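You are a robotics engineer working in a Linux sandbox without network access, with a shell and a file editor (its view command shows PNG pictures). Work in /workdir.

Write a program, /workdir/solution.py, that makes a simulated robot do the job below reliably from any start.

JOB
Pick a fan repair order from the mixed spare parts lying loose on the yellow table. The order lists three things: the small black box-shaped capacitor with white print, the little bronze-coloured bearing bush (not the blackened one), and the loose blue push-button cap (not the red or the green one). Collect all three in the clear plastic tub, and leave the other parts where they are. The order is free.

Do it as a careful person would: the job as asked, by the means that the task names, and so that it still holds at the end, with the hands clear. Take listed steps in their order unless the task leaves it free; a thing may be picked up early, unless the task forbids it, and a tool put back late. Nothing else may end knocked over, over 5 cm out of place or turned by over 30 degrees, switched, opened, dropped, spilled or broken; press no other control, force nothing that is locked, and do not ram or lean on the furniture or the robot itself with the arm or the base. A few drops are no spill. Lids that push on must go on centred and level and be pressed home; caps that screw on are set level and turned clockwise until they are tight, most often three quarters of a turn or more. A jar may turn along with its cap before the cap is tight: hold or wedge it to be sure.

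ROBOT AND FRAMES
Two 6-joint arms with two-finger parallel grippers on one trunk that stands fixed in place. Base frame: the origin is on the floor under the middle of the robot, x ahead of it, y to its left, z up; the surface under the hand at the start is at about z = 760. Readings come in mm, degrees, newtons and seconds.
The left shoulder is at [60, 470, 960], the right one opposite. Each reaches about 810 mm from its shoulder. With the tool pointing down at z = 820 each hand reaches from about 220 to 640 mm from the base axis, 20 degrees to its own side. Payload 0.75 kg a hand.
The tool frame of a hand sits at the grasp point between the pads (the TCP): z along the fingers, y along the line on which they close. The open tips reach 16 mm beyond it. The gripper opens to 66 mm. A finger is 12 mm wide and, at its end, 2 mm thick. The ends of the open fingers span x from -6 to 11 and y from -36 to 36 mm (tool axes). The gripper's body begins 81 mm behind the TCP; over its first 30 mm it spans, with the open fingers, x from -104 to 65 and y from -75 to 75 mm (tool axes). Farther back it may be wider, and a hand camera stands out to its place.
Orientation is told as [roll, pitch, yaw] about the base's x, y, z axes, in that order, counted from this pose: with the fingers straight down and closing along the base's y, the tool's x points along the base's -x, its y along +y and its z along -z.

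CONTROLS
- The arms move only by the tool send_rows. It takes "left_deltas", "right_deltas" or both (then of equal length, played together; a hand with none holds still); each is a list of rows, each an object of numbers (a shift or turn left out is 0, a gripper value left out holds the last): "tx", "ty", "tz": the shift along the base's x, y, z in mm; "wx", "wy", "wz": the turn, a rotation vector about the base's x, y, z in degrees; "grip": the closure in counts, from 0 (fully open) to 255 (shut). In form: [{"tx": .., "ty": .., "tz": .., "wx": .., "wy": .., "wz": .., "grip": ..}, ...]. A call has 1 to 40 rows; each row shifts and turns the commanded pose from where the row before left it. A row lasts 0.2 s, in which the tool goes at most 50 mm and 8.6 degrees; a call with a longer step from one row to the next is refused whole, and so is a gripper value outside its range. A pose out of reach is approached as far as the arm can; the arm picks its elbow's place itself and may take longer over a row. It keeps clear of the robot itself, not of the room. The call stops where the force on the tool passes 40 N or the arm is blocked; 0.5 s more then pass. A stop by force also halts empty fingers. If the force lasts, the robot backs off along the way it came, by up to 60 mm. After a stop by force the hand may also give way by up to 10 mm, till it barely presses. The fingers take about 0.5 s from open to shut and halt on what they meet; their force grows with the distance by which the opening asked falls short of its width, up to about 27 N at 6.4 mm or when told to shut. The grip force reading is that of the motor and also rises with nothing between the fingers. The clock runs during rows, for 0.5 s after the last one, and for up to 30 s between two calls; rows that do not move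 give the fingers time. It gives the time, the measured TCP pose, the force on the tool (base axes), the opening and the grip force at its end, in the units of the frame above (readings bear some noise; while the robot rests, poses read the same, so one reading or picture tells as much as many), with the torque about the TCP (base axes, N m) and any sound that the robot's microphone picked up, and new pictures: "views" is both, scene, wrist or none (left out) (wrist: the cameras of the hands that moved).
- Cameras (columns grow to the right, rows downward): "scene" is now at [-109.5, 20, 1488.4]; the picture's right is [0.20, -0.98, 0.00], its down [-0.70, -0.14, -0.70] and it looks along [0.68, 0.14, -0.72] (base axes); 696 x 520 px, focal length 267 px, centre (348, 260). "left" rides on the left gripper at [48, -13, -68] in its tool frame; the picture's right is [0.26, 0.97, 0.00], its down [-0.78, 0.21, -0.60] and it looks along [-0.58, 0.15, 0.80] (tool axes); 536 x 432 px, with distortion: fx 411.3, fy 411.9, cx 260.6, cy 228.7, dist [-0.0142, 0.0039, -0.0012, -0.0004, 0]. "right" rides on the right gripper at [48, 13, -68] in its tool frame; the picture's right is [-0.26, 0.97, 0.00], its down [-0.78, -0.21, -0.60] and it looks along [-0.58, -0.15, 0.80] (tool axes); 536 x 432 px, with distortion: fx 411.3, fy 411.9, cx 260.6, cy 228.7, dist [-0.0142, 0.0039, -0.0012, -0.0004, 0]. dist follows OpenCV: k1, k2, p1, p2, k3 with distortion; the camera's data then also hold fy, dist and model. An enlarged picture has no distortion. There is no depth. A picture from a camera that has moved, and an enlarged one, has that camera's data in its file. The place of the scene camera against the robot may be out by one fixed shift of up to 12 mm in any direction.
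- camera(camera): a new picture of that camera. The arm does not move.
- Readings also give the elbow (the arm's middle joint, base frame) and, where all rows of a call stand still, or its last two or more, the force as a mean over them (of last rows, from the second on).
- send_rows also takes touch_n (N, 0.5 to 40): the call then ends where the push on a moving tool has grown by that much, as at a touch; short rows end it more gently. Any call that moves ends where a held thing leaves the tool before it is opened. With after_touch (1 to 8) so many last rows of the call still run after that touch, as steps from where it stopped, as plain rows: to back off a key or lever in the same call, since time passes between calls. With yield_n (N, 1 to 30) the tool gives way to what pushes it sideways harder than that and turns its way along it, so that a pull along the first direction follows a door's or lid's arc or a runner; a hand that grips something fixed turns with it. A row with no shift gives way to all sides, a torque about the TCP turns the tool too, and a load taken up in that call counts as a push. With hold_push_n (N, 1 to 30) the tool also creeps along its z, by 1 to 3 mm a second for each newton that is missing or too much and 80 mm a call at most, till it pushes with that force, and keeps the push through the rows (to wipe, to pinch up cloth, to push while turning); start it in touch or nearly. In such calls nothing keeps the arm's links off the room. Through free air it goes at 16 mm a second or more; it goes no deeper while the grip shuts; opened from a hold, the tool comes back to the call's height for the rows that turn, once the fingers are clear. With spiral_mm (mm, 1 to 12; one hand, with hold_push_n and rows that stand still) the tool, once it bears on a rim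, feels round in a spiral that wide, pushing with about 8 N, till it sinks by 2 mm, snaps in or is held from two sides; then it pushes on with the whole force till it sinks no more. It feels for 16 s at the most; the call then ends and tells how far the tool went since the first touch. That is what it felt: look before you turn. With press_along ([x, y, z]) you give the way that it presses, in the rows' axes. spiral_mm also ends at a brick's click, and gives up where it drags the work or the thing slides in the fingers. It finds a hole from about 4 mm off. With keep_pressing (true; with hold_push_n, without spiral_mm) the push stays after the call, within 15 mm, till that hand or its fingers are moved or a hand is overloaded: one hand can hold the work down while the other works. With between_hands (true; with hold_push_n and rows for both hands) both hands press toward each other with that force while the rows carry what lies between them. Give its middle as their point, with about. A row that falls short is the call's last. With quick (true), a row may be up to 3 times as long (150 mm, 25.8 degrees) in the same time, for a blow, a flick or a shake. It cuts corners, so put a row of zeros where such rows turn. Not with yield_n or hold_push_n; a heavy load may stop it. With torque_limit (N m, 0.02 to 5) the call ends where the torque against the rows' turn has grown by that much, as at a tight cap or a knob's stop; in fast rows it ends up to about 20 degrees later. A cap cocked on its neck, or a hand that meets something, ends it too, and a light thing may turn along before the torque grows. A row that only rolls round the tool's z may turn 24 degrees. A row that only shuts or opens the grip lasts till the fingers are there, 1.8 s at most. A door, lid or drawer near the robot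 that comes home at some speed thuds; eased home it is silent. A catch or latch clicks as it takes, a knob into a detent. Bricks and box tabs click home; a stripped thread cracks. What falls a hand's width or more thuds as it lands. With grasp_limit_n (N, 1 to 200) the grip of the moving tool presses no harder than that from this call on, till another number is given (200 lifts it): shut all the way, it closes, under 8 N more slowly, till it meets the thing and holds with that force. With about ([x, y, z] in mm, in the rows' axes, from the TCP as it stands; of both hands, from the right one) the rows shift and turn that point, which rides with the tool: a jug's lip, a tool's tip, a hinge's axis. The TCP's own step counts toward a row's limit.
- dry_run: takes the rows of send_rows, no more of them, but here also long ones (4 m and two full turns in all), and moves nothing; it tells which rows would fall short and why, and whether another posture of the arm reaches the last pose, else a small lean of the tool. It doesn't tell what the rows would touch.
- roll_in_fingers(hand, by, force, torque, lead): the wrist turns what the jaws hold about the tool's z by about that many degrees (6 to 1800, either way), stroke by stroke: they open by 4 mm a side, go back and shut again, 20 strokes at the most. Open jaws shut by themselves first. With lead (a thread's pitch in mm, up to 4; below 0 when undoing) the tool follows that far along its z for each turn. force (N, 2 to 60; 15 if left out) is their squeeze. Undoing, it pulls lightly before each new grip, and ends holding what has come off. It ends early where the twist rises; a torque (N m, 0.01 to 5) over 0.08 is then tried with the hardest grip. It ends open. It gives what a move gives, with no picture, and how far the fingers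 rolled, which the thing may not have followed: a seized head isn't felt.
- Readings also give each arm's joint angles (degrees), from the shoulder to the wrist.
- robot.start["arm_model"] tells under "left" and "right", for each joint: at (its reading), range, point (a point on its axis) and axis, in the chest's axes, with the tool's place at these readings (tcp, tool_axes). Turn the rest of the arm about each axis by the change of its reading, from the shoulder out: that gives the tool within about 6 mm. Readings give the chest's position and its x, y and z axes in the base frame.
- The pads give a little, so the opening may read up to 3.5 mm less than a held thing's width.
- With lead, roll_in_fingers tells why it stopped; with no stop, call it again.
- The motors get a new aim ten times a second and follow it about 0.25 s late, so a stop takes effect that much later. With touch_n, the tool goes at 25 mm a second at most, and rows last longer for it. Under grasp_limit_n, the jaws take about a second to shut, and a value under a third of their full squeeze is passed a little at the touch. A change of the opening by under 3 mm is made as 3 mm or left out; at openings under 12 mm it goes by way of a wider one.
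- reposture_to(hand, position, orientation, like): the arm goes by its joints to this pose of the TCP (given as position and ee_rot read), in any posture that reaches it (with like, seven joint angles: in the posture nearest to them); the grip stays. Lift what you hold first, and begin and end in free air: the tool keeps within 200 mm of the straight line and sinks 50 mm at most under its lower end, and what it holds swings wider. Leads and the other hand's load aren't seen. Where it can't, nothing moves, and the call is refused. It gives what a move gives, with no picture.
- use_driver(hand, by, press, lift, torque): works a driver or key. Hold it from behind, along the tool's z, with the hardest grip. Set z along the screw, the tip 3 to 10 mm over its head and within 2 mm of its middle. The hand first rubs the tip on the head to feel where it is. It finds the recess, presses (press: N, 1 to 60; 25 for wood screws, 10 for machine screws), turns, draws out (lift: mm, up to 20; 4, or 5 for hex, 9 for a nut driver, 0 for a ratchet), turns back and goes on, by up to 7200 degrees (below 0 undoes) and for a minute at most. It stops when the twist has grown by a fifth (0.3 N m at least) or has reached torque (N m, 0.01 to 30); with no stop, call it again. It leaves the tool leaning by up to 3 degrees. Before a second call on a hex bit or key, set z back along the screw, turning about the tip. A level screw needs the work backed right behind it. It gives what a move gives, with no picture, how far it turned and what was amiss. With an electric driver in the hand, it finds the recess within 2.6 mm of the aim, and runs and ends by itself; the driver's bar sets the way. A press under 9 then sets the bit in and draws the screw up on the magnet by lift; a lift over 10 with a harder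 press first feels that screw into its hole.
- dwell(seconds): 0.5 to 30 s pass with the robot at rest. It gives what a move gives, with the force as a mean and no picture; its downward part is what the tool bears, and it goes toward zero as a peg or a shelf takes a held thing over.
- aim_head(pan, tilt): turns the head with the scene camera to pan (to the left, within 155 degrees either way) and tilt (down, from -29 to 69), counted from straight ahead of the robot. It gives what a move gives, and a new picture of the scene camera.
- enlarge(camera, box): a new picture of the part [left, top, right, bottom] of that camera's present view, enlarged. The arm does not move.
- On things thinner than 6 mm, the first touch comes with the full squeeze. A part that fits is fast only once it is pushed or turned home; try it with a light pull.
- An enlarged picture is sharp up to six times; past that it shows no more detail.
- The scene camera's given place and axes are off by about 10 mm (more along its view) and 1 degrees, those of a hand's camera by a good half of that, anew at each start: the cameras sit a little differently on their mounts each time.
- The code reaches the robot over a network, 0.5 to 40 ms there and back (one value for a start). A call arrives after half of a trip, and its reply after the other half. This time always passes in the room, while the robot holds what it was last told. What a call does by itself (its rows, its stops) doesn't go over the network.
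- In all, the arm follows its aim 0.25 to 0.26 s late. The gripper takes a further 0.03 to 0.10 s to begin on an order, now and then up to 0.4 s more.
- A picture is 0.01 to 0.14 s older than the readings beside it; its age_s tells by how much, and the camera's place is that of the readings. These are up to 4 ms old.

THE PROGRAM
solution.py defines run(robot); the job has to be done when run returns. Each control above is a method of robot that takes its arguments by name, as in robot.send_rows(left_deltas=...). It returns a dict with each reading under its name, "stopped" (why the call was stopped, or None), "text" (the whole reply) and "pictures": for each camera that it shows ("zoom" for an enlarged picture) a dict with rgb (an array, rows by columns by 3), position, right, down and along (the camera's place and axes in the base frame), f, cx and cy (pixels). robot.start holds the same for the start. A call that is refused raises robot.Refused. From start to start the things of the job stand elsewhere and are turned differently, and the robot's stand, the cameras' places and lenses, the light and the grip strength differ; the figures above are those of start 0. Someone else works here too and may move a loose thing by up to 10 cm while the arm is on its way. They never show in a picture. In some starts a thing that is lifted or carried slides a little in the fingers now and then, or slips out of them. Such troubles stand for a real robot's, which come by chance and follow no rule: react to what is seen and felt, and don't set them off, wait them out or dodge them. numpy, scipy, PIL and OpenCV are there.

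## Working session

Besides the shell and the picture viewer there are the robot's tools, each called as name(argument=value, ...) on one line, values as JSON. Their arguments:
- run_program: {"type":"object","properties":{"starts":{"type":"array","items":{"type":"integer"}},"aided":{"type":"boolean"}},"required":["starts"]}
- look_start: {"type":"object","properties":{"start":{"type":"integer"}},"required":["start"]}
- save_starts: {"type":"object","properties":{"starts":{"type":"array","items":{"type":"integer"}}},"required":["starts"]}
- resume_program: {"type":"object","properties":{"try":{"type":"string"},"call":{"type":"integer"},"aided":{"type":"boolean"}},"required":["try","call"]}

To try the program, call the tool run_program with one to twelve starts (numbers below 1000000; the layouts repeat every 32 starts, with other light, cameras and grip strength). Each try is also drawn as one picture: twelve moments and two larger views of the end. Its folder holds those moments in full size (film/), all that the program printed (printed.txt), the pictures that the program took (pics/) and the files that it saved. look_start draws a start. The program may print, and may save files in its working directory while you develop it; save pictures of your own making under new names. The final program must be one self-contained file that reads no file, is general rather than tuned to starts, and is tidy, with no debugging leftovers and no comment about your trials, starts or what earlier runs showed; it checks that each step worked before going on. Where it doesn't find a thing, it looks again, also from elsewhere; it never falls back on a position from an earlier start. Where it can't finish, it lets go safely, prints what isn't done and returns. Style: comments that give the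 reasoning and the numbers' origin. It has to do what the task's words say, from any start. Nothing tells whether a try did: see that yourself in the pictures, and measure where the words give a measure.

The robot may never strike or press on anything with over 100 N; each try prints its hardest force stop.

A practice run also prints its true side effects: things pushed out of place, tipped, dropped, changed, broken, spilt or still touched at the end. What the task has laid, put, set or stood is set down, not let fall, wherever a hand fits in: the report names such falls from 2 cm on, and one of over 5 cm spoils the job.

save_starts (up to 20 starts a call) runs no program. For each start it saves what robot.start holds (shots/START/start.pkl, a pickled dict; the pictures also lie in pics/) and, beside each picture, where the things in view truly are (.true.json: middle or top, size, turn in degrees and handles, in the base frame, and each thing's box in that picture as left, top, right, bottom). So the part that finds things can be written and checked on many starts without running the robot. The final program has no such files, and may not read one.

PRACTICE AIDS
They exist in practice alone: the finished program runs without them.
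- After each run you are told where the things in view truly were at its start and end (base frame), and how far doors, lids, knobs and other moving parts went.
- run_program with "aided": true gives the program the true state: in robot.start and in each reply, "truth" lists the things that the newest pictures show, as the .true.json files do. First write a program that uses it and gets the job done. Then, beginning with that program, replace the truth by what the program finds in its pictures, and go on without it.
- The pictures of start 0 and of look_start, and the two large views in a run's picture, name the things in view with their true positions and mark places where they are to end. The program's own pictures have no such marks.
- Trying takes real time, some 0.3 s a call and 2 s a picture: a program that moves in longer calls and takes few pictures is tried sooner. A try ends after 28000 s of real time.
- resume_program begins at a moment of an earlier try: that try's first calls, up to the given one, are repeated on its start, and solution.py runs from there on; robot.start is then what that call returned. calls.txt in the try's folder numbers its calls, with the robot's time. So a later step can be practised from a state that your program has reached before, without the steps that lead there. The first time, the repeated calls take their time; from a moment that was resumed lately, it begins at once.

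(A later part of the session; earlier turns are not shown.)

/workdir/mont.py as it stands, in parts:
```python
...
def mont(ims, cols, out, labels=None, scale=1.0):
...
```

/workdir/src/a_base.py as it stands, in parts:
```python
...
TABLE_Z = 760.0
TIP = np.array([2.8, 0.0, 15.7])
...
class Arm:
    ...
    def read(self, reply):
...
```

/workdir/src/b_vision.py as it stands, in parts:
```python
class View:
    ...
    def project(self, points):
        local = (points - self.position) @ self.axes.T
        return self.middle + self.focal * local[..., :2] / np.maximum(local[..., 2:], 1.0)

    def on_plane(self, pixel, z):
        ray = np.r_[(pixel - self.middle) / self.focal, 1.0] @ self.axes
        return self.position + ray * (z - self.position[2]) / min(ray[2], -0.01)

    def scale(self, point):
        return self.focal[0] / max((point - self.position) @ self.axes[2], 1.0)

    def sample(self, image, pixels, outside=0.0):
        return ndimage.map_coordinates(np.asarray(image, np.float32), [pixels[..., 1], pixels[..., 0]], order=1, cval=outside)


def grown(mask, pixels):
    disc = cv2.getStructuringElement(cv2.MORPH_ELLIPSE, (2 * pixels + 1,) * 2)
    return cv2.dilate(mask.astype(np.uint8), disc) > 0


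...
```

```bash
cd /workdir && cat fing.py fing3.py truth.py mont.py src/collect.py src/exp.py; cat tubm.py
```

```text
import pickle, numpy as np, cv2
from mont import mont
from scipy.spatial.transform import Rotation as Rot
from scipy import ndimage as ndi
R0=np.diag([-1.,1,-1])
def toolR(r,h): return Rot.from_euler('xyz',r[h+'_ee_rot'],degrees=True).as_matrix()@R0
def camtool(r,h,p):
    R=toolR(r,h); return R.T@(p['position']-r[h+'_position']), np.array([p['right'],p['down'],p['along']])@R
def corners(im):
    g=im[...,0].astype(np.float32)
    m=(cv2.GaussianBlur(g,(0,0),0.7)<95).astype(np.uint8)
    n,lab=cv2.connectedComponents(m)
    out=[]
    for side in (0,1):
        col=lab[200:420,2] if side==0 else lab[250:420,-3]
        k=np.bincount(col[col>0]).argmax()
        mm=(lab==k).astype(np.uint8)
        c=max(cv2.findContours(mm,cv2.RETR_EXTERNAL,cv2.CHAIN_APPROX_NONE)[0],key=len)
        a=cv2.approxPolyDP(c,1.3,True)[:,0]
        out.append(a)
    return out
if __name__=='__main__':
    for s in (0,1,2,4,5):
        r=pickle.load(open(f'shots/{s}/start.pkl','rb'))
        for h in ('left','right'):
            p=r['pictures'][h]; t,R=camtool(r,h,p)
            print(s,h,t.round(2),R.round(4).tolist(),p['f'],p['cx'],p['cy'])
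            for a in corners(p['rgb']): print('   ',[tuple(map(int,q)) for q in a if q[1]<330])
import pickle, numpy as np, cv2
from fing import toolR, camtool
from scipy import ndimage as ndi
from scipy.optimize import least_squares
from scipy.spatial.transform import Rotation as Rot
from mont import mont
Dd=np.array([-0.0142,0.0039,-0.0012,-0.0004,0])
def proj(P,t,R):
    c=(P-t)@R.T; x,y=c[:,0]/c[:,2],c[:,1]/c[:,2]; r2=x*x+y*y; k=1+Dd[0]*r2+Dd[1]*r2*r2
    return np.stack([411.3*(x*k+2*Dd[2]*x*y+Dd[3]*(r2+2*x*x))+260.6,411.9*(y*k+Dd[2]*(r2+2*y*y)+2*Dd[3]*x*y)+228.7],1)
# model: A far end, P0, P1, P2, D far end (y measured outward from the pad face)
def outline(m):
    x1,z1,x2,z2,dy,th,ax,ay,dx,dyy=m
    return np.array([[x1+ax,dy+th+ay,z1-25],[x1,dy+th,z1],[x1,dy,z1],[x2,dy,z2],[x2+dx,dy+dyy,z2-25]])
FR=[(0,np.linspace(.05,.93,16)),(1,np.array([.4,.6])),(2,np.linspace(.12,.88,10)),(3,np.linspace(.07,.95,16))]
def samples(m,w,s):
    O=outline(m).copy(); O[:,1]=s*(O[:,1]+w/2)
    P=np.vstack([O[i]+f[:,None]*(O[i+1]-O[i]) for i,f in FR]); T=np.vstack([np.tile(O[i+1]-O[i],(len(f),1)) for i,f in FR])
    return P,T/np.linalg.norm(T,axis=1)[:,None]
def edge(m,w,t,R):
    U=[];N=[]
    for s in (-1,1):
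        P,T=samples(m,w,s); u=proj(P,t,R); d=proj(P+T*.1,t,R)-u; d/=np.linalg.norm(d,axis=1)[:,None]
        U.append(u); N.append(-s*np.stack([d[:,1],-d[:,0]],1))
    return np.vstack(U),np.vstack(N)
def samp(g,u): return ndi.map_coordinates(g,[u[...,1],u[...,0]],order=1,mode='nearest')
def measure(g,U,N,rng):
    k=np.arange(-rng,rng+.01,.25); v=samp(g,U[:,None]+k[None,:,None]*N[:,None]); d=ndi.gaussian_filter1d(v,3,axis=1,order=1)*4
    i=d.argmax(1); ok=(d.max(1)>10)&(i>0)&(i<len(k)-1)
    i=np.clip(i,1,len(k)-2); j=np.arange(len(i)); a,b,c=d[j,i-1],d[j,i],d[j,i+1]
    return U+N*(k[i]+.125*(a-c)/np.minimum(a-2*b+c,-1e-6))[:,None],ok
def fit(m,im,w,t,R,rng=(5,3)):
    g=im[...,0].astype(np.float32); gb=cv2.GaussianBlur(np.minimum(g,130),(0,0),1.5)
    best=(-1e9,None)
    for dz in np.arange(-9,9.1,1.5):
        t1=t+R[2]*dz; U,N=edge(m,w,t1,R)
        sh=np.stack(np.meshgrid(np.arange(-46,47,2),np.arange(-46,47,2)),-1).reshape(-1,1,2)
        sc=(samp(gb,U+4*N+sh)-samp(gb,U-4*N+sh)).mean(1); i=sc.argmax()
        if sc[i]>best[0]: best=(sc[i],t1-(R[0]*sh[i,0,0]+R[1]*sh[i,0,1])*(90-dz)/411)
    t1=best[1]
    for r in (8,)+rng:
        U,N=edge(m,w,t1,R); Q,ok=measure(g,U,N,r)
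        f=lambda x:(((edge(m,w,x,R)[0]-Q)*N).sum(1))[ok]
        s=least_squares(f,t1,loss='soft_l1',f_scale=.7); t1=s.x
    return t1,Q,N,ok,np.median(abs(f(t1)))
if __name__=='__main__':
    data=[]
    for s in range(32):
        r=pickle.load(open(f'shots/{s}/start.pkl','rb'))
        for h in ('left','right'): data.append(((s,h),r['pictures'][h]['rgb'],66.,*camtool(r,h,r['pictures'][h])))
    L=pickle.load(open('runs/003_start0/log.pkl','rb'))
    for (_,q),(tag,r) in zip(L[:-1],L[1:]):
        if tag.startswith('gpic') and q['left_width']>10: data.append(((0,'left'),r['pictures']['left']['rgb'],q['left_width'],*data[0][3:]))
    for tag,r in L:
        if tag in('850','side') and 'left' in r['pictures']: data.append(((0,'left'),r['pictures']['left']['rgb'],33.,*data[0][3:]))
    m=np.array([5.5,16,-5,16,0,2,6,10,-6,0.])
    keys=sorted({d[0] for d in data})
    for it in range(3):
        F=[fit(m,*d[1:]) for d in data]
        print('med res',np.round(np.percentile([f[4] for f in F],[50,90,100]),2))
        x0=np.zeros((len(keys),6))
        for d,f in zip(data,F): x0[keys.index(d[0]),:3]=f[0]-d[3]
        def res(x):
            X=x[10:].reshape(-1,6); out=[]
            for d,f in zip(data,F):
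                c=X[keys.index(d[0])]
                out.append((((edge(x[:10],d[2],d[3]+c[:3],d[4]@Rot.from_rotvec(c[3:]/57.3).as_matrix())[0]-f[1])*f[2]).sum(1))*f[3]/.4)
            return np.concatenate(out+[(X/[3,3,3,.4,.4,.4]).ravel()])
        from scipy.sparse import lil_matrix
        n=len(F[0][3]); S=lil_matrix((n*len(data)+6*len(keys),10+6*len(keys)))
        for i,d in enumerate(data):
            k=keys.index(d[0]); S[i*n:(i+1)*n,:10]=1; S[i*n:(i+1)*n,10+6*k:16+6*k]=1
        for j in range(6*len(keys)): S[n*len(data)+j,10+j]=1
        s=least_squares(res,np.r_[m,x0.ravel()],jac_sparsity=S,loss='soft_l1',f_scale=2.5,max_nfev=25,x_scale='jac'); m=s.x[:10]; X=s.x[10:].reshape(-1,6)
        print(m.round(2),X.mean(0).round(2),X.std(0).round(2))
    print(X[:16].round(1))
    print([ (d[0],round(f[4],2),f[3].sum()) for d,f in zip(data,F) if f[4]>.4 or f[3].sum()<60])
    print([(d[2],(f[0]-d[3]).round(1).tolist()) for d,f in zip(data,F) if d[0]==(0,'left')])
import json, pickle, numpy as np
def things(s):
    out=[]
    for c in ('scene','left','right'):
        for t in json.load(open(f'shots/{s}/pics/000_{c}.true.json'))['things']:
            if not any(o['name']==t['name'] and o['centre']==t['centre'] for o in out): out.append(t)
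    return out
def named(s):
    T=things(s); d={}
    g=[t for t in T if t['name']=='guard nut']
    off=np.array(g[0]['centre'][:2])-[480,200] if g else np.array([t for t in T if t['name']=='spinner knob'][0]['centre'][:2])-[440,-350]
    for t in T:
        n=t['name']; c=np.array(t['centre'][:2])
        if n=='spare key cap':
            n='red' if np.allclose(c-off,[305,-120],atol=1.5) else 'green' if np.allclose(c-off,[445,-240],atol=1.5) else 'blue'
        n={'run capacitor':'capacitor','parts tub':'tub','bronze bearing bush':'bush','blackened worn bush':'black','guard nut':'nut','spinner knob':'knob'}.get(n,n)
        d[n]=t
    d['off']=off
    return d
import sys, numpy as np
from PIL import Image, ImageDraw
def mont(ims, cols, out, labels=None, scale=1.0):
    ims=[Image.open(i).convert('RGB') if isinstance(i,str) else Image.fromarray(i) for i in ims]
    if scale!=1: ims=[i.resize((int(i.width*scale),int(i.height*scale)),Image.LANCZOS) for i in ims]
    w=max(i.width for i in ims); h=max(i.height for i in ims)
    rows=(len(ims)+cols-1)//cols
    M=Image.new('RGB',(w*cols,h*rows))
    for k,i in enumerate(ims):
        if labels: ImageDraw.Draw(i).text((3,3),str(labels[k]),fill=(255,0,255))
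        M.paste(i,((k%cols)*w,(k//cols)*h))
    M.save(out)
if __name__=='__main__':
    mont(sys.argv[3:],int(sys.argv[1]),'tmp/m.png',[a.split('/')[-1] for a in sys.argv[3:]],float(sys.argv[2]))

import pickle
def run(robot):
    LOG={'start':robot.start,'scene':[],'wrist':[]}
    arms={s:Arm(robot,s) for s in ('left','right')}
    for a in arms.values(): a.park()
    r=robot.aim_head(pan=0,tilt=52); p=r['pictures']['scene']; LOG['full']=r
    A=np.array([p['right'],p['down'],p['along']])
    def zoom(x0,x1,y0,y1):
        c=(np.array([[x,y,z] for x in (x0,x1) for y in (y0,y1) for z in (760,800)])-p['position'])@A.T
        u=c[:,:2]/c[:,2:]*p['f']+[p['cx'],p['cy']]
        r=robot.enlarge(camera='scene',box=[int(v) for v in (*u.min(0),*u.max(0))]); LOG['scene'].append(r); return r
    zoom(200,680,-560,-60); zoom(200,680,-140,360)
    tr=LOG['full']['truth']; tr=tr['things'] if isinstance(tr,dict) else tr
    for name in ('run capacitor','bronze bearing bush','spare key cap','parts tub'):
        r=robot.camera(camera='scene'); tr=r['truth']; tr=tr['things'] if isinstance(tr,dict) else tr
        cand=[t for t in tr if t['name']==name]
        if name=='spare key cap': cand=[t for t in cand if t['yaw']!=-90]
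        if not cand: print('no',name); continue
        P=np.array(cand[0]['centre']); a=min(arms.values(),key=lambda a:np.hypot(*(P-a.shoulder)[:2]))
        d=(P-a.shoulder)[:2]; yaw=np.degrees(np.arctan2(d[1],d[0])); e=np.r_[d/np.hypot(*d),0]
        lean=np.degrees(np.arcsin(np.clip((np.hypot(*d)-580)/216,0,1)))
        for h,back,w in (((90,25,66),(50,0,56 if name[0]=='r' else 34)) if name!='parts tub' else ((130,40,66),(60,0,15))):
            g=np.r_[P[:2],760+h]-back*e
            if a.tip[2]>950: a.go(np.r_[g[:2],900],yaw,lean)
            a.open_to(w); a.go(g,yaw,lean); e0=a.tip-g; n=a.settle(g)
            print(name[:9],a.side[0],h,int(lean),e0.round(1),n,(a.tip-g).round(1))
            r=robot.camera(camera=a.side); LOG['wrist'].append((name,a.side,h,a.tip,a.rot,a.width,r))
        a.go(a.tip+[0,0,50]); a.go(a.home,0,0); a.open_to(66)
    pickle.dump(LOG,open('log.pkl','wb'))

def run(robot):
    np.set_printoptions(precision=1,suppress=True,linewidth=200)
    arms={s:Arm(robot,s) for s in ('left','right')}
    for a in arms.values(): a.park()
    a=arms['left']; yaw=-45; e=np.array([1,-1,0])/2**.5; lean=15
    def mv(tag,g,**k):
        try: a.go(g,yaw,lean,**k); st=''
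        except Trouble as t: st='STOP'; a.aim=a.q
        print(f'{tag:6} elbow {a.q[2]:.0f} err r {(a.tip-g)@e:5.1f} z {(a.tip-g)[2]:5.1f} F r {a.force@e:5.1f} z {a.force[2]:5.1f} lead',(a.aim-a.q)[[1,2,4]],st)
    for r in (550,570,585,595):
        g=np.r_[a.shoulder[:2],835]+e*(r+216*np.sin(np.radians(lean)))
        print('reach',r)
        mv('out',g); mv('in3',g-3*e); mv('out3',g); mv('up3',g+3*UP); mv('dn3',g); mv('in30',g-30*e); mv('out30',g);mv('up30',g+30*UP); mv('dn30',g)
exec(open('src/a_base.py').read()+open('src/b_vision.py').read())
import pickle
from truth import named
from mont import mont
L=pickle.load(open('runs/005_start3/log.pkl','rb')); v=View(L['scene'][0]['pictures']['zoom']); t=named(3)['tub']
ims=[]
for z in (800,762):
    gx,gy=np.meshgrid(np.arange(-100,100,.25),np.arange(-110,110,.25),indexing='ij')
    P=np.stack([gx,gy,0*gx],-1)@turn('z',t['yaw']).T+[t['centre'][0],t['centre'][1],z]
    im=v.sample(v.pale,v.project(P)); 
    ims.append(np.dstack([np.clip(im*900+40,0,255).astype(np.uint8)]*3))
    from scipy.signal import find_peaks
    for ax,n in((1,'x'),(0,'y')):
        pr=(im[:,360:520] if ax else im[360:440]).mean(ax); pk,pp=find_peaks(pr,prominence=.015,width=1)
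        print(z,n,[(k*.25-(100 if ax else 110),round(w*.25,1),round(float(h),2)) for k,w,h in zip(pk.tolist(),pp['widths'].tolist(),pp['prominences'])])
mont(ims,2,'tmp/m.png',scale=.8)
```

View /workdir/start0/pics/000_scene.png

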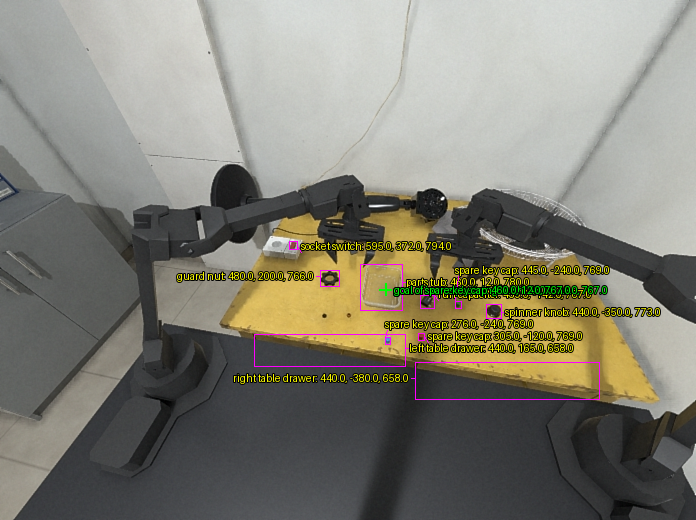

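```bash
cd /workdir && cat > show5.py <<'E'
import pickle,sys
from mont import mont
s=sys.argv[1]
L=pickle.load(open(f'runs/005_start{s}/log.pkl','rb'))
ims=[r['pictures']['zoom']['rgb'] for r in L['scene']]
mont(ims,2,'tmp/a.png')
ims=[w[-1]['pictures'][w[1]]['rgb'] for w in L['wrist']]
mont(ims,4,'tmp/m.png',labels=[f'{w[0]} {w[1]} {w[2]}' for w in L['wrist']],scale=.8)
E
python3 show5.py 3; nproc; free -g; python3 -c "
import cv2,scipy,numpy;print(cv2.__version__,scipy.__version__,numpy.__version__)"; python3 -c "
import json;print(json.dumps(json.load(open('shots/0/pics/000_scene.true.json')))[:3000])"
```

```text
2
               total        used        free      shared  buff/cache   available
Mem:               3           0           3           0           0           3
Swap:              0           0           0
4.12.0 1.16.1 2.3.5
{"time_s": 0.0, "things": [{"name": "run capacitor", "centre": [439.0, -142.0, 767.0], "size": [37.0, 35.0, 15.0], "yaw": 152.0, "tilt": 0, "foot_top_z": [760.0, 775.0], "box": [420, 295, 434, 308]}, {"name": "parts tub", "centre": [460.0, 12.0, 780.0], "size": [120.0, 164.0, 40.0], "yaw": 90.0, "tilt": 0, "foot_top_z": [760.0, 800.0], "box": [360, 264, 402, 310]}, {"name": "bronze bearing bush", "centre": [341.0, 104.0, 765.0], "size": [15.0, 15.0, 11.0], "yaw": -48.0, "tilt": 0, "foot_top_z": [760.0, 771.0]}, {"name": "spare key cap", "centre": [276.0, -24.0, 769.0], "size": [15.0, 14.0, 18.0], "yaw": -92.0, "tilt": 0, "foot_top_z": [760.0, 778.0], "box": [385, 337, 390, 344]}, {"name": "spare key cap", "centre": [305.0, -120.0, 769.0], "size": [15.0, 14.0, 18.0], "yaw": -90.0, "tilt": 0, "foot_top_z": [760.0, 778.0], "box": [418, 333, 424, 340]}, {"name": "blackened worn bush", "centre": [325.0, 180.0, 765.0], "size": [15.0, 15.0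, 11.0], "yaw": -90.0, "tilt": 0, "foot_top_z": [760.0, 771.0]}, {"name": "spare key cap", "centre": [445.0, -240.0, 769.0], "size": [15.0, 14.0, 18.0], "yaw": -90.0, "tilt": 0, "foot_top_z": [760.0, 778.0], "box": [455, 301, 461, 308]}, {"name": "guard nut", "centre": [480.0, 200.0, 766.0], "size": [67.0, 67.0, 13.0], "yaw": -90.0, "tilt": 0, "foot_top_z": [760.0, 773.0], "box": [320, 270, 339, 286]}, {"name": "spinner knob", "centre": [440.0, -350.0, 773.0], "size": [41.0, 40.0, 27.0], "yaw": -90.0, "tilt": 0, "foot_top_z": [760.0, 787.0], "box": [486, 304, 501, 318]}, {"name": "left table drawer", "centre": [440.0, 165.0, 658.0], "handles": [[233.0, 165.0, 678.0]], "moves": "slides", "axis": [-1.0, 0.0, 0.0], "now": 0.0, "shut_open": [0.0, 340.0], "box": [254, 334, 405, 366]}, {"name": "socket switch", "centre": [595.0, 372.0, 794.0], "handles": [[605.0, 372.0, 801.0]], "moves": "turns", "axis": [0.0, 1.0, 0.0], "pivot": [595.0, 372.0, 792.0], "now": -12.0, "shut_open": [-12.0, 12.0], "box": [289, 241, 297, 249]}, {"name": "right table drawer", "centre": [440.0, -380.0, 658.0], "handles": [[233.0, -380.0, 678.0]], "moves": "slides", "axis": [-1.0, 0.0, 0.0], "now": 0.0, "shut_open": [0.0, 340.0], "box": [415, 362, 599, 399]}]}
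```

View /workdir/tmp/a.png

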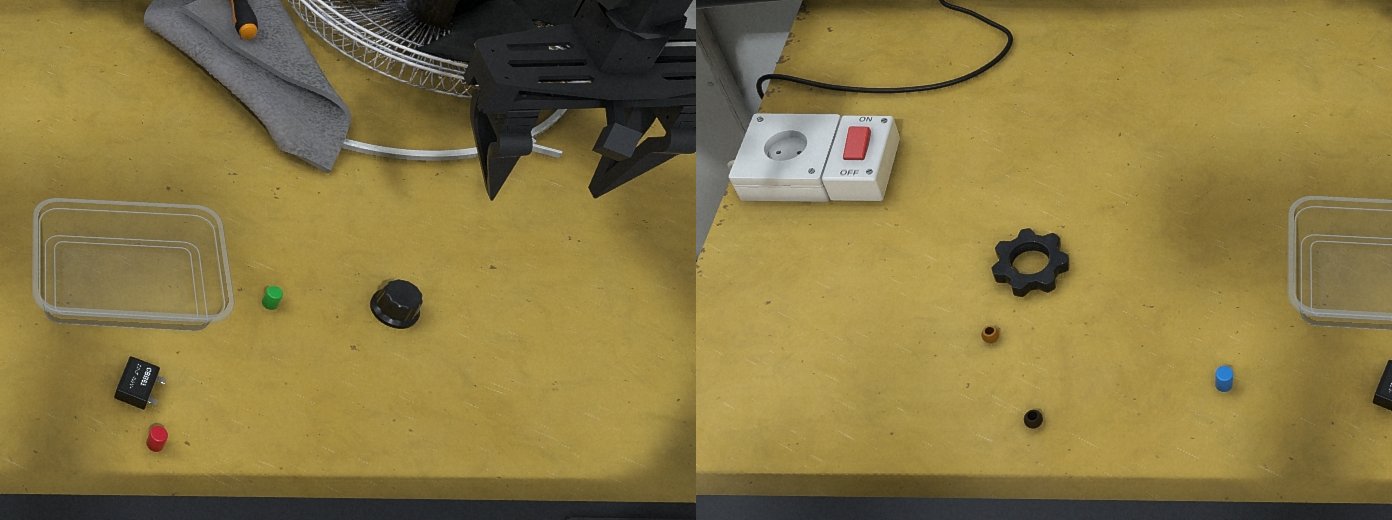

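View /workdir/tmp/m.png

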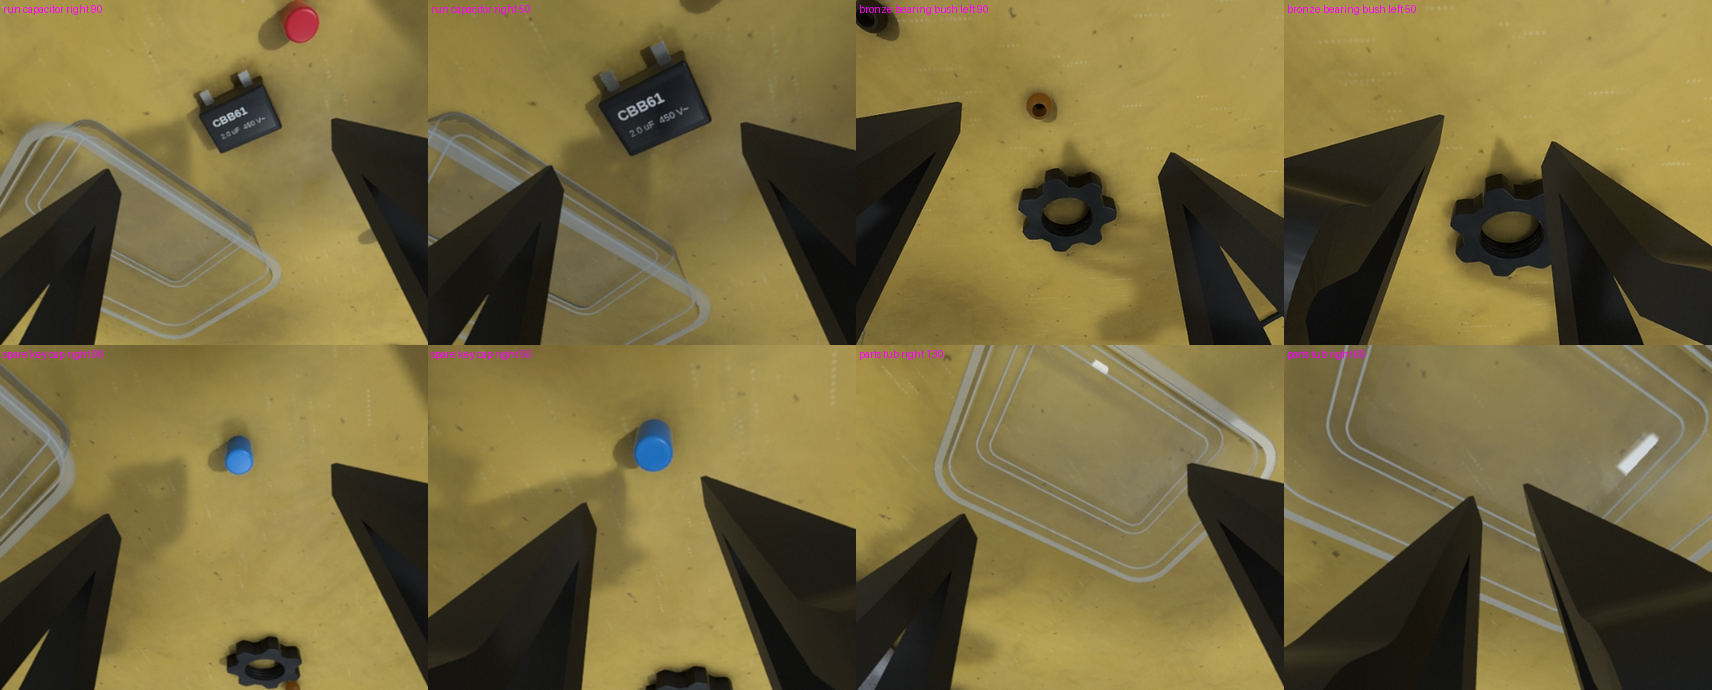

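```bash
cd /workdir && cat > src/c_things.py <<'E'


class Shape:
    """A convex body as it rests on the table: points on its skin, about the middle of its foot."""

    def __init__(self, points, turns=True):
        self.points = np.array(points, float)
        self.size = np.ptp(self.points, axis=0)
        self.turns = turns


def lathe(*profile):
    angles = np.radians(np.arange(0, 360, 15))
    return np.array([(r * np.cos(a), r * np.sin(a), z) for r, z in profile for a in angles])


def block(length, width, height):
    return Shape([(x * length / 2, y * width / 2, z) for x in (-1, 1) for y in (-1, 1) for z in (0, height)])


CAP_SKIN = lathe((7.2, 0), (7.2, 16.5), (6, 18))
CAP = [Shape(CAP_SKIN, False), Shape(CAP_SKIN[:, ::-1] + [-9, 0, 7.2])]
BUSH = [Shape(lathe((5.1, 0), (6.9, 2.5), (7.5, 5.5), (6.9, 8.5), (5.1, 11)), False)]
KINDS = {
    "capacitor": ("dark", [block(37, 27, 15), block(37, 15, 27), block(27, 15, 37)]),
    "bronze bush": ("bronze", BUSH),
    "blue cap": ("blue", CAP),
    "red cap": ("red", CAP),
    "green cap": ("green", CAP),
    "blackened bush": ("dark", BUSH),
    "knob": ("dark", [Shape(lathe((20.5, 0), (20.5, 4), (14, 27)), False)]),
    "guard nut": ("dark", [Shape(lathe((33, 0), (33, 13)), False)]),
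}


@dataclass
class Thing:
    name: str
    at: np.ndarray
    yaw: float
    shape: Shape
    match: float


def placed(points, at, yaw):
    cos, sin = np.cos(np.radians(yaw)), np.sin(np.radians(yaw))
    return points @ np.array([[cos, sin, 0], [-sin, cos, 0], [0, 0, 1]]) + at


def silhouette(view, shape, at, yaw):
    pixels = view.project(placed(shape.points, at, yaw))
    return pixels[cv2.convexHull(pixels.astype(np.float32), returnPoints=False)[:, 0]]


def filled(polygon, size):
    return cv2.fillPoly(np.zeros(size, np.uint8), [np.round(polygon * 16).astype(np.int32)], 1, shift=4) > 0


def fit_shape(view, name, shape, blob, outline, floor):
    middle = view.on_plane(np.argwhere(blob).mean(axis=0)[::-1], floor + shape.size[2] / 2)
    start = np.r_[middle[:2], floor]
    area = cv2.contourArea(silhouette(view, shape, start, 45).astype(np.float32))
    if not 0.35 < blob.sum() / area < 1.8:
        return None
    soft = max(1.0, 0.7 * view.scale(start))

    def misses(pose):
        hull = silhouette(view, shape, start + pose[:3], pose[3] * shape.turns)
        sides = np.roll(hull, -1, axis=0) - hull
        normals = sides[:, ::-1] * [1, -1] / (np.linalg.norm(sides, axis=1, keepdims=True) + 1e-9)
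        outside = (outline @ normals.T - (hull * normals).sum(axis=1)).max(axis=1) + 0.5
        return np.r_[soft * np.arctan(outside / soft) / np.sqrt(len(outline)), pose[2] / 25]

    poses = [np.array([0, 0, 0, yaw], float) for yaw in (range(0, 180, 10) if shape.turns else [0])]
    poses.sort(key=lambda pose: np.sum(misses(pose) ** 2))
    pose = min((optimize.least_squares(misses, pose, max_nfev=30, x_scale=[1, 1, 1, 3]) for pose in poses[:3]), key=lambda fit: fit.cost).x
    model = filled(silhouette(view, shape, start + pose[:3], pose[3] * shape.turns), blob.shape)
    whole = cv2.contourArea(silhouette(view, shape, start + pose[:3], pose[3] * shape.turns).astype(np.float32))
    model &= ~view.hidden
    if model.sum() < 0.5 * whole:
        return None
    return Thing(name, start + pose[:3], pose[3] * shape.turns, shape, (model & blob).sum() / (model | blob).sum())


def find_things(view, floor=TABLE_Z, only=None):
    found = {}
    blind = grown(view.hidden, 2)
    blind[[0, -1]] = blind[:, [0, -1]] = True
    for colour, mask in view.masks.items():
        kinds = {name: shapes for name, (c, shapes) in KINDS.items() if c == colour}
        if only and only not in kinds:
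            continue
        mask = cv2.morphologyEx((mask & ~view.hidden).astype(np.uint8), cv2.MORPH_CLOSE, np.ones((3, 3)))
        for contour in cv2.findContours(mask, cv2.RETR_EXTERNAL, cv2.CHAIN_APPROX_NONE)[0]:
            contour = contour[:, 0]
            outline = contour[~blind[contour[:, 1], contour[:, 0]]].astype(float)
            if len(outline) < 20:
                continue
            blob = filled(contour, mask.shape) & ~view.hidden
            around = grown(blob, 6) & ~grown(blob, 3) & ~blind
            if view.table[around].sum() < 0.5 * around.sum():
                continue
            fits = [fit_shape(view, name, shape, blob, outline[::1 + len(outline) // 120], floor) for name, shapes in kinds.items() for shape in shapes]
            if DEBUG: print(colour, contour.mean(0).round(), [(f.name, round(f.match, 2), round(f.at[2] - floor, 1)) for f in fits if f])
            best = max(filter(None, fits), key=lambda thing: thing.match, default=None)
            if best and best.match > (found[best.name].match if best.name in found else 0.6):
                found[best.name] = best
    return found
E
cat > src/d_fingers.py <<'E'


FINGER_EDGE = np.array([[12.9, 12.35, -9.3], [7.87, 1.5, 15.7], [7.87, -0.1, 15.7], [-2.15, -0.1, 15.7], [-10.8, 2.2, -9.3]])


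class HandCamera:
    def __init__(self, robot, arm):
        self.robot, self.arm = robot, arm
        picture = robot.start["pictures"][arm.side]
        self.axes = np.array([picture["right"], picture["down"], picture["along"]]) @ arm.rot
        self.place = (picture["position"] - arm.tip) @ arm.rot + TIP
        self.calibrated = False

    def finger(self, sign):
        return (FINGER_EDGE + [0, self.arm.width / 2, 0]) * [1, sign, 1]

    def edges(self, view):
        pixels, normals = [], []
        for sign in (-1, 1):
            corners = view.project(self.finger(sign))
            for a, b, count in zip(corners, corners[1:], (16, 2, 10, 16)):
                pixels += list(np.linspace(a, b, count + 2)[1:-1])
                normals += [(b - a)[::-1] * [-sign, sign] / np.linalg.norm(b - a)] * count
        return np.array(pixels), np.array(normals)

    def calibrate(self, view):
        red = np.minimum(view.rgb[..., 0], 130)
        smooth = cv2.GaussianBlur(red, (0, 0), 1.5)
        shifts = np.mgrid[-80:81:3, -80:81:3].reshape(2, -1, 1).transpose(1, 2, 0)
        trials = []
        for depth in np.arange(-20, 21, 2.0):
            view.position = self.place + depth * self.axes[2]
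            pixels, normals = self.edges(view)
            contrast = np.nan_to_num(view.sample(smooth, pixels + 4 * normals + shifts, np.nan)
                                     - view.sample(smooth, pixels - 4 * normals + shifts, np.nan)).mean(axis=1)
            trials.append((contrast.max(), view.position - shifts[contrast.argmax(), 0] @ self.axes[:2] / view.scale(TIP)))
        view.position = max(trials, key=lambda trial: trial[0])[1]
        for reach in (8, 4):
            pixels, normals = self.edges(view)
            steps = np.arange(-reach, reach, 0.25)
            profiles = view.sample(red, pixels[:, None] + steps[:, None] * normals[:, None], np.nan)
            slopes = np.nan_to_num(np.gradient(profiles, 0.25, axis=1))
            seen = pixels + steps[slopes.argmax(axis=1), None] * normals
            sharp = slopes.max(axis=1) > 8

            def misses(position):
                view.position = position
                return ((self.edges(view)[0] - seen) * normals).sum(axis=1) * sharp

            place = optimize.least_squares(misses, view.position, loss="soft_l1", f_scale=0.7).x
            share = (sharp & (abs(misses(place)) < 1.5)).reshape(2, -1).mean(axis=1).min()
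        if DEBUG: print('calib', (place - self.place).round(1), round(share, 2))
        if share > 0.6:
            self.place, self.calibrated = place, True

    def look(self):
        view = View(self.robot.camera(camera=self.arm.side)["pictures"][self.arm.side], self.place, self.axes)
        if not self.calibrated:
            self.calibrate(view)
        view.position = self.place
        for sign in (-1, 1):
            corners = view.project(self.finger(sign))
            near, far = (end + 20 * (end - tip) for tip, end in (corners[[1, 0]], corners[[3, 4]]))
            view.hidden |= grown(filled(np.vstack([near, corners, far]), view.hidden.shape), 4)
        view.position = self.arm.tip + self.arm.rot @ (self.place - TIP)
        view.axes = self.axes @ self.arm.rot.T
        return view
E
sed -i '1i from dataclasses import dataclass\n' src/a_base.py
cat > lib.py <<'E'
import glob
DEBUG=False
for _f in sorted(glob.glob('/workdir/src/[a-h]_*.py')): exec(compile(open(_f).read(),_f,'exec'))
np.set_printoptions(precision=1,suppress=True,linewidth=200)
import pickle,json,time,sys
from mont import mont
from truth import named
def overlay(v,found,tub=None):
    im=np.clip(v.rgb,0,255).astype(np.uint8).copy()
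    im[v.hidden]=im[v.hidden]//2+np.array([0,0,80],np.uint8)
    for t in found.values():
        h=silhouette(v,t.shape,t.at,t.yaw); cv2.polylines(im,[np.round(h*16).astype(np.int32)],True,(255,0,255),1,cv2.LINE_AA,4)
        cv2.putText(im,f'{t.name[:7]} {t.match:.2f} {t.at[2]-760:.0f}',tuple((h.max(0)+[-30,12]).astype(int).tolist()),0,.42,(255,255,255),1,cv2.LINE_AA)
    if tub is not None:
        for p in v.project(placed(np.vstack(TUB_LINES),tub.at,tub.yaw))[::3]: cv2.circle(im,tuple(p.round().astype(int).tolist()),1,(255,0,0),-1)
        cv2.putText(im,f'tub {tub.match:.2f} {tub.at[2]-760:.0f}',(5,30),0,.5,(255,255,255),1,cv2.LINE_AA)
    return im
class Fake:
    def __init__(s,start): s.start=start
    def camera(s,camera): return s.next
E
cat > t1.py <<'E'
exec(open('lib.py').read())
DEBUG=True
A=[];B=[]
for s in sys.argv[1:]:
    L=pickle.load(open(f'runs/005_start{s}/log.pkl','rb'))
    for r in L['scene']:
        t0=time.time(); v=View(r['pictures']['zoom']); f=find_things(v); A.append(overlay(v,f)); print(s,'scene',time.time()-t0)
    R=Fake(L['start']); arms={k:Arm(R,k) for k in ('left','right')}; cams={k:HandCamera(R,a) for k,a in arms.items()}
    for name,side,h,tip,rot,w,r in L['wrist']:
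        a=arms[side]; a.tip,a.rot,a.width=tip,rot,w; R.next=r
        t0=time.time(); v=cams[side].look(); f=find_things(v); B.append(overlay(v,f)); print(name,h,round(time.time()-t0,2))
mont(A,2,'tmp/a.png'); mont(B,4,'tmp/m.png',scale=.8)
E
python3 t1.py 3 4
```

```text
red [157. 437.] [('red cap', np.float64(0.72), np.float64(-2.0)), ('red cap', np.float64(0.63), np.float64(-0.6))]
green [272. 297.] [('green cap', np.float64(0.89), np.float64(-0.3)), ('green cap', np.float64(0.86), np.float64(-1.8))]
bronze [160. 450.] []
dark [345. 509.] []
dark [137. 382.] [('capacitor', np.float64(0.83), np.float64(-3.2)), ('capacitor', np.float64(0.66), np.float64(0.0)), ('capacitor', np.float64(0.85), np.float64(-1.1)), ('knob', np.float64(0.63), np.float64(-0.8))]
dark [397. 304.] [('capacitor', np.float64(0.81), np.float64(1.0)), ('capacitor', np.float64(0.75), np.float64(0.2)), ('capacitor', np.float64(0.82), np.float64(1.4)), ('knob', np.float64(0.88), np.float64(-4.6)), ('guard nut', np.float64(0.38), np.float64(-0.3))]
dark [558. 120.] []
dark [525.  70.] []
3 scene 0.3650624752044678
blue [528. 378.] [('blue cap', np.float64(0.82), np.float64(-2.8)), ('blue cap', np.float64(0.74), np.float64(-1.4))]
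bronze [294. 334.] [('bronze bush', np.float64(0.85), np.float64(-1.4))]
dark [345. 509.] []
dark [337. 418.] [('blackened bush', np.float64(0.63), np.float64(-1.3))]
dark [690. 386.] []
dark [334. 262.] [('guard nut', np.float64(0.79), np.float64(-4.0))]
dark [205.  67.] [('capacitor', np.float64(0.05), np.float64(0.1)), ('capacitor', np.float64(0.03), np.float64(0.0)), ('capacitor', np.float64(0.03), np.float64(0.0)), ('knob', np.float64(0.03), np.float64(0.0)), ('guard nut', np.float64(0.03), np.float64(0.1))]
dark [105.   7.] [('blackened bush', np.float64(0.48), np.float64(-0.1))]
3 scene 0.24000191688537598
calib [ 8.3 -3.   1.8] 0.86
red [378.  29.] [('red cap', np.float64(0.79), np.float64(-2.2)), ('red cap', np.float64(0.7), np.float64(-2.2))]
dark [298. 141.] [('capacitor', np.float64(0.9), np.float64(-5.6)), ('capacitor', np.float64(0.84), np.float64(0.5)), ('capacitor', np.float64(0.77), np.float64(0.9)), ('knob', np.float64(0.72), np.float64(-4.2))]
run capacitor 90 0.56
dark [283. 129.] [('capacitor', np.float64(0.9), np.float64(-3.6)), ('capacitor', np.float64(0.83), np.float64(3.3)), ('capacitor', np.float64(0.82), np.float64(7.6)), ('knob', np.float64(0.72), np.float64(-4.1))]
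run capacitor 50 0.12
calib [ 5.7 -1.6 -6.2] 1.0
bronze [229. 132.] [('bronze bush', np.float64(0.94), np.float64(0.7))]
dark [263. 262.] [('guard nut', np.float64(0.84), np.float64(0.7))]
dark [17. 18.] [('blackened bush', np.float64(0.96), np.float64(-6.7))]
bronze bearing bush 90 0.42
dark [274. 283.] [('capacitor', np.float64(0.41), np.float64(6.5)), ('capacitor', np.float64(0.59), np.float64(4.5)), ('knob', np.float64(0.75), np.float64(7.6)), ('guard nut', np.float64(0.88), np.float64(-3.6))]
bronze bearing bush 50 0.12
blue [300. 139.] [('blue cap', np.float64(0.87), np.float64(0.5)), ('blue cap', np.float64(0.82), np.float64(-11.6))]
bronze [366. 427.] [('bronze bush', np.float64(0.91), np.float64(1.6))]
dark [331. 399.] [('knob', np.float64(0.62), np.float64(-0.6)), ('guard nut', np.float64(0.84), np.float64(-1.5))]
dark [286. 124.] []
spare key cap 90 0.1
blue [283. 127.] [('blue cap', np.float64(0.89), np.float64(1.2)), ('blue cap', np.float64(0.84), np.float64(-10.9))]
dark [328. 422.] [('capacitor', np.float64(0.72), np.float64(-2.3))]
dark [266. 106.] []
spare key cap 50 0.17
parts tub 130 0.01
parts tub 60 0.01
red [192. 368.] [('red cap', np.float64(0.74), np.float64(-2.1)), ('red cap', np.float64(0.66), np.float64(-1.2))]
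green [297. 242.] [('green cap', np.float64(0.9), np.float64(-0.7)), ('green cap', np.float64(0.85), np.float64(-1.4))]
dark [509. 466.] [('blackened bush', np.float64(0.36), np.float64(0.1))]
dark [340. 497.] []
dark [659. 459.] [('blackened bush', np.float64(0.25), np.float64(0.3))]
dark [ 15. 446.] [('blackened bush', np.float64(0.32), np.float64(0.0))]
dark [417. 420.] [('capacitor', np.float64(0.81), np.float64(-2.1)), ('capacitor', np.float64(0.86), np.float64(-4.1)), ('capacitor', np.float64(0.72), np.float64(-0.3)), ('knob', np.float64(0.67), np.float64(-1.1))]
dark [414. 250.] [('capacitor', np.float64(0.83), np.float64(0.3)), ('capacitor', np.float64(0.74), np.float64(-0.0)), ('capacitor', np.float64(0.84), np.float64(0.4)), ('knob', np.float64(0.82), np.float64(-2.2)), ('guard nut', np.float64(0.37), np.float64(-0.2))]
dark [241.  44.] []
dark [511.  81.] []
4 scene 0.3922104835510254
blue [455. 312.] [('blue cap', np.float64(0.79), np.float64(-2.8)), ('blue cap', np.float64(0.71), np.float64(-1.3))]
bronze [391. 387.] [('bronze bush', np.float64(0.87), np.float64(-1.3))]
dark [463. 460.] []
dark [441. 459.] []
dark [362. 458.] []
dark [412. 456.] [('blackened bush', np.float64(0.16), np.float64(0.2))]
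dark [339. 495.] []
dark [575. 453.] [('blackened bush', np.float64(0.33), np.float64(-0.0))]
dark [ 86. 449.] []
dark [538. 448.] []
dark [396. 346.] [('blackened bush', np.float64(0.58), np.float64(-0.9))]
dark [387. 204.] [('guard nut', np.float64(0.79), np.float64(-4.4))]
dark [230.  35.] [('capacitor', np.float64(0.06), np.float64(0.0)), ('capacitor', np.float64(0.06), np.float64(0.0)), ('capacitor', np.float64(0.04), np.float64(0.0)), ('knob', np.float64(0.04), np.float64(0.2)), ('guard nut', np.float64(0.06), np.float64(0.1))]
4 scene 0.2917490005493164
calib [ 3.7 -0.3 -0.7] 0.55
green [338. 387.] [('green cap', np.float64(0.91), np.float64(-4.9)), ('green cap', np.float64(0.88), np.float64(3.3))]
dark [180. 373.] [('capacitor', np.float64(0.83), np.float64(6.8)), ('capacitor', np.float64(0.74), np.float64(0.3)), ('capacitor', np.float64(0.83), np.float64(-10.2)), ('knob', np.float64(0.9), np.float64(-7.6)), ('guard nut', np.float64(0.48), np.float64(-2.9))]
dark [127. 330.] [('capacitor', np.float64(0.15), np.float64(-0.2))]
dark [284. 132.] [('capacitor', np.float64(0.94), np.float64(-7.8)), ('capacitor', np.float64(0.69), np.float64(-9.3)), ('capacitor', np.float64(0.74), np.float64(5.3)), ('knob', np.float64(0.76), np.float64(-6.8))]
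dark [144.  28.] [('capacitor', np.float64(0.36), np.float64(-0.1)), ('capacitor', np.float64(0.33), np.float64(0.6)), ('capacitor', np.float64(0.34), np.float64(0.0)), ('knob', np.float64(0.3), np.float64(-0.3))]
dark [337.  24.] [('knob', np.float64(0.35), np.float64(0.8)), ('guard nut', np.float64(0.48), np.float64(1.4))]
dark [22. 18.] [('blackened bush', np.float64(0.56), np.float64(-2.4))]
run capacitor 90 0.91
calib [ 3.6 -0.2 -0.4] 0.59
green [340. 418.] [('green cap', np.float64(0.94), np.float64(-8.6)), ('green cap', np.float64(0.91), np.float64(-5.4))]
dark [155. 341.] [('capacitor', np.float64(0.23), np.float64(0.3)), ('capacitor', np.float64(0.36), np.float64(1.1)), ('capacitor', np.float64(0.36), np.float64(2.4)), ('knob', np.float64(0.53), np.float64(0.8)), ('guard nut', np.float64(0.39), np.float64(0.3))]
dark [274. 107.] [('capacitor', np.float64(0.94), np.float64(-5.0)), ('capacitor', np.float64(0.67), np.float64(-5.9)), ('capacitor', np.float64(0.76), np.float64(-0.4)), ('knob', np.float64(0.77), np.float64(-11.2))]
dark [395.  12.] []
dark [172.   2.] []
run capacitor 50 0.73
calib [-8.3  3.5 12.3] 0.36
blue [287. 269.] [('blue cap', np.float64(0.92), np.float64(4.3)), ('blue cap', np.float64(0.92), np.float64(3.9))]
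bronze [  7. 421.] []
bronze [243. 103.] [('bronze bush', np.float64(0.96), np.float64(12.5))]
dark [481. 219.] []
dark [310. 162.] [('blackened bush', np.float64(0.94), np.float64(4.3))]
bronze bearing bush 90 0.44
calib [-8.4  3.5 11.6] 0.68
blue [318. 301.] [('blue cap', np.float64(0.87), np.float64(-6.2)), ('blue cap', np.float64(0.87), np.float64(-4.8))]
bronze [267.  77.] [('bronze bush', np.float64(0.96), np.float64(3.1))]
dark [308. 279.] []
dark [355. 157.] [('blackened bush', np.float64(0.94), np.float64(-2.3))]
bronze bearing bush 50 0.44
blue [243. 112.] [('blue cap', np.float64(0.91), np.float64(0.9)), ('blue cap', np.float64(0.83), np.float64(-15.1))]
dark [512. 180.] [('capacitor', np.float64(0.57), np.float64(-7.6)), ('capacitor', np.float64(0.73), np.float64(-10.2)), ('capacitor', np.float64(0.71), np.float64(0.4)), ('knob', np.float64(0.44), np.float64(-4.5))]
spare key cap 90 0.19
blue [266.  95.] [('blue cap', np.float64(0.93), np.float64(2.3)), ('blue cap', np.float64(0.82), np.float64(-13.0))]
spare key cap 50 0.07
calib [ 3.8 -0.2 -1. ] 0.52
dark [392. 408.] [('knob', np.float64(0.02), np.float64(0.1)), ('guard nut', np.float64(0.1), np.float64(-0.2))]
dark [127. 331.] [('capacitor', np.float64(0.03), np.float64(1.1)), ('guard nut', np.float64(0.12), np.float64(0.1))]
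dark [423. 212.] [('capacitor', np.float64(0.69), np.float64(-5.3)), ('capacitor', np.float64(0.58), np.float64(-2.1)), ('capacitor', np.float64(0.62), np.float64(-1.5)), ('knob', np.float64(0.67), np.float64(-0.3))]
parts tub 130 0.6
calib [ 2.9 -0.3  1.1] 1.0
dark [499. 196.] [('blackened bush', np.float64(0.05), np.float64(4.2))]
parts tub 60 0.38
```

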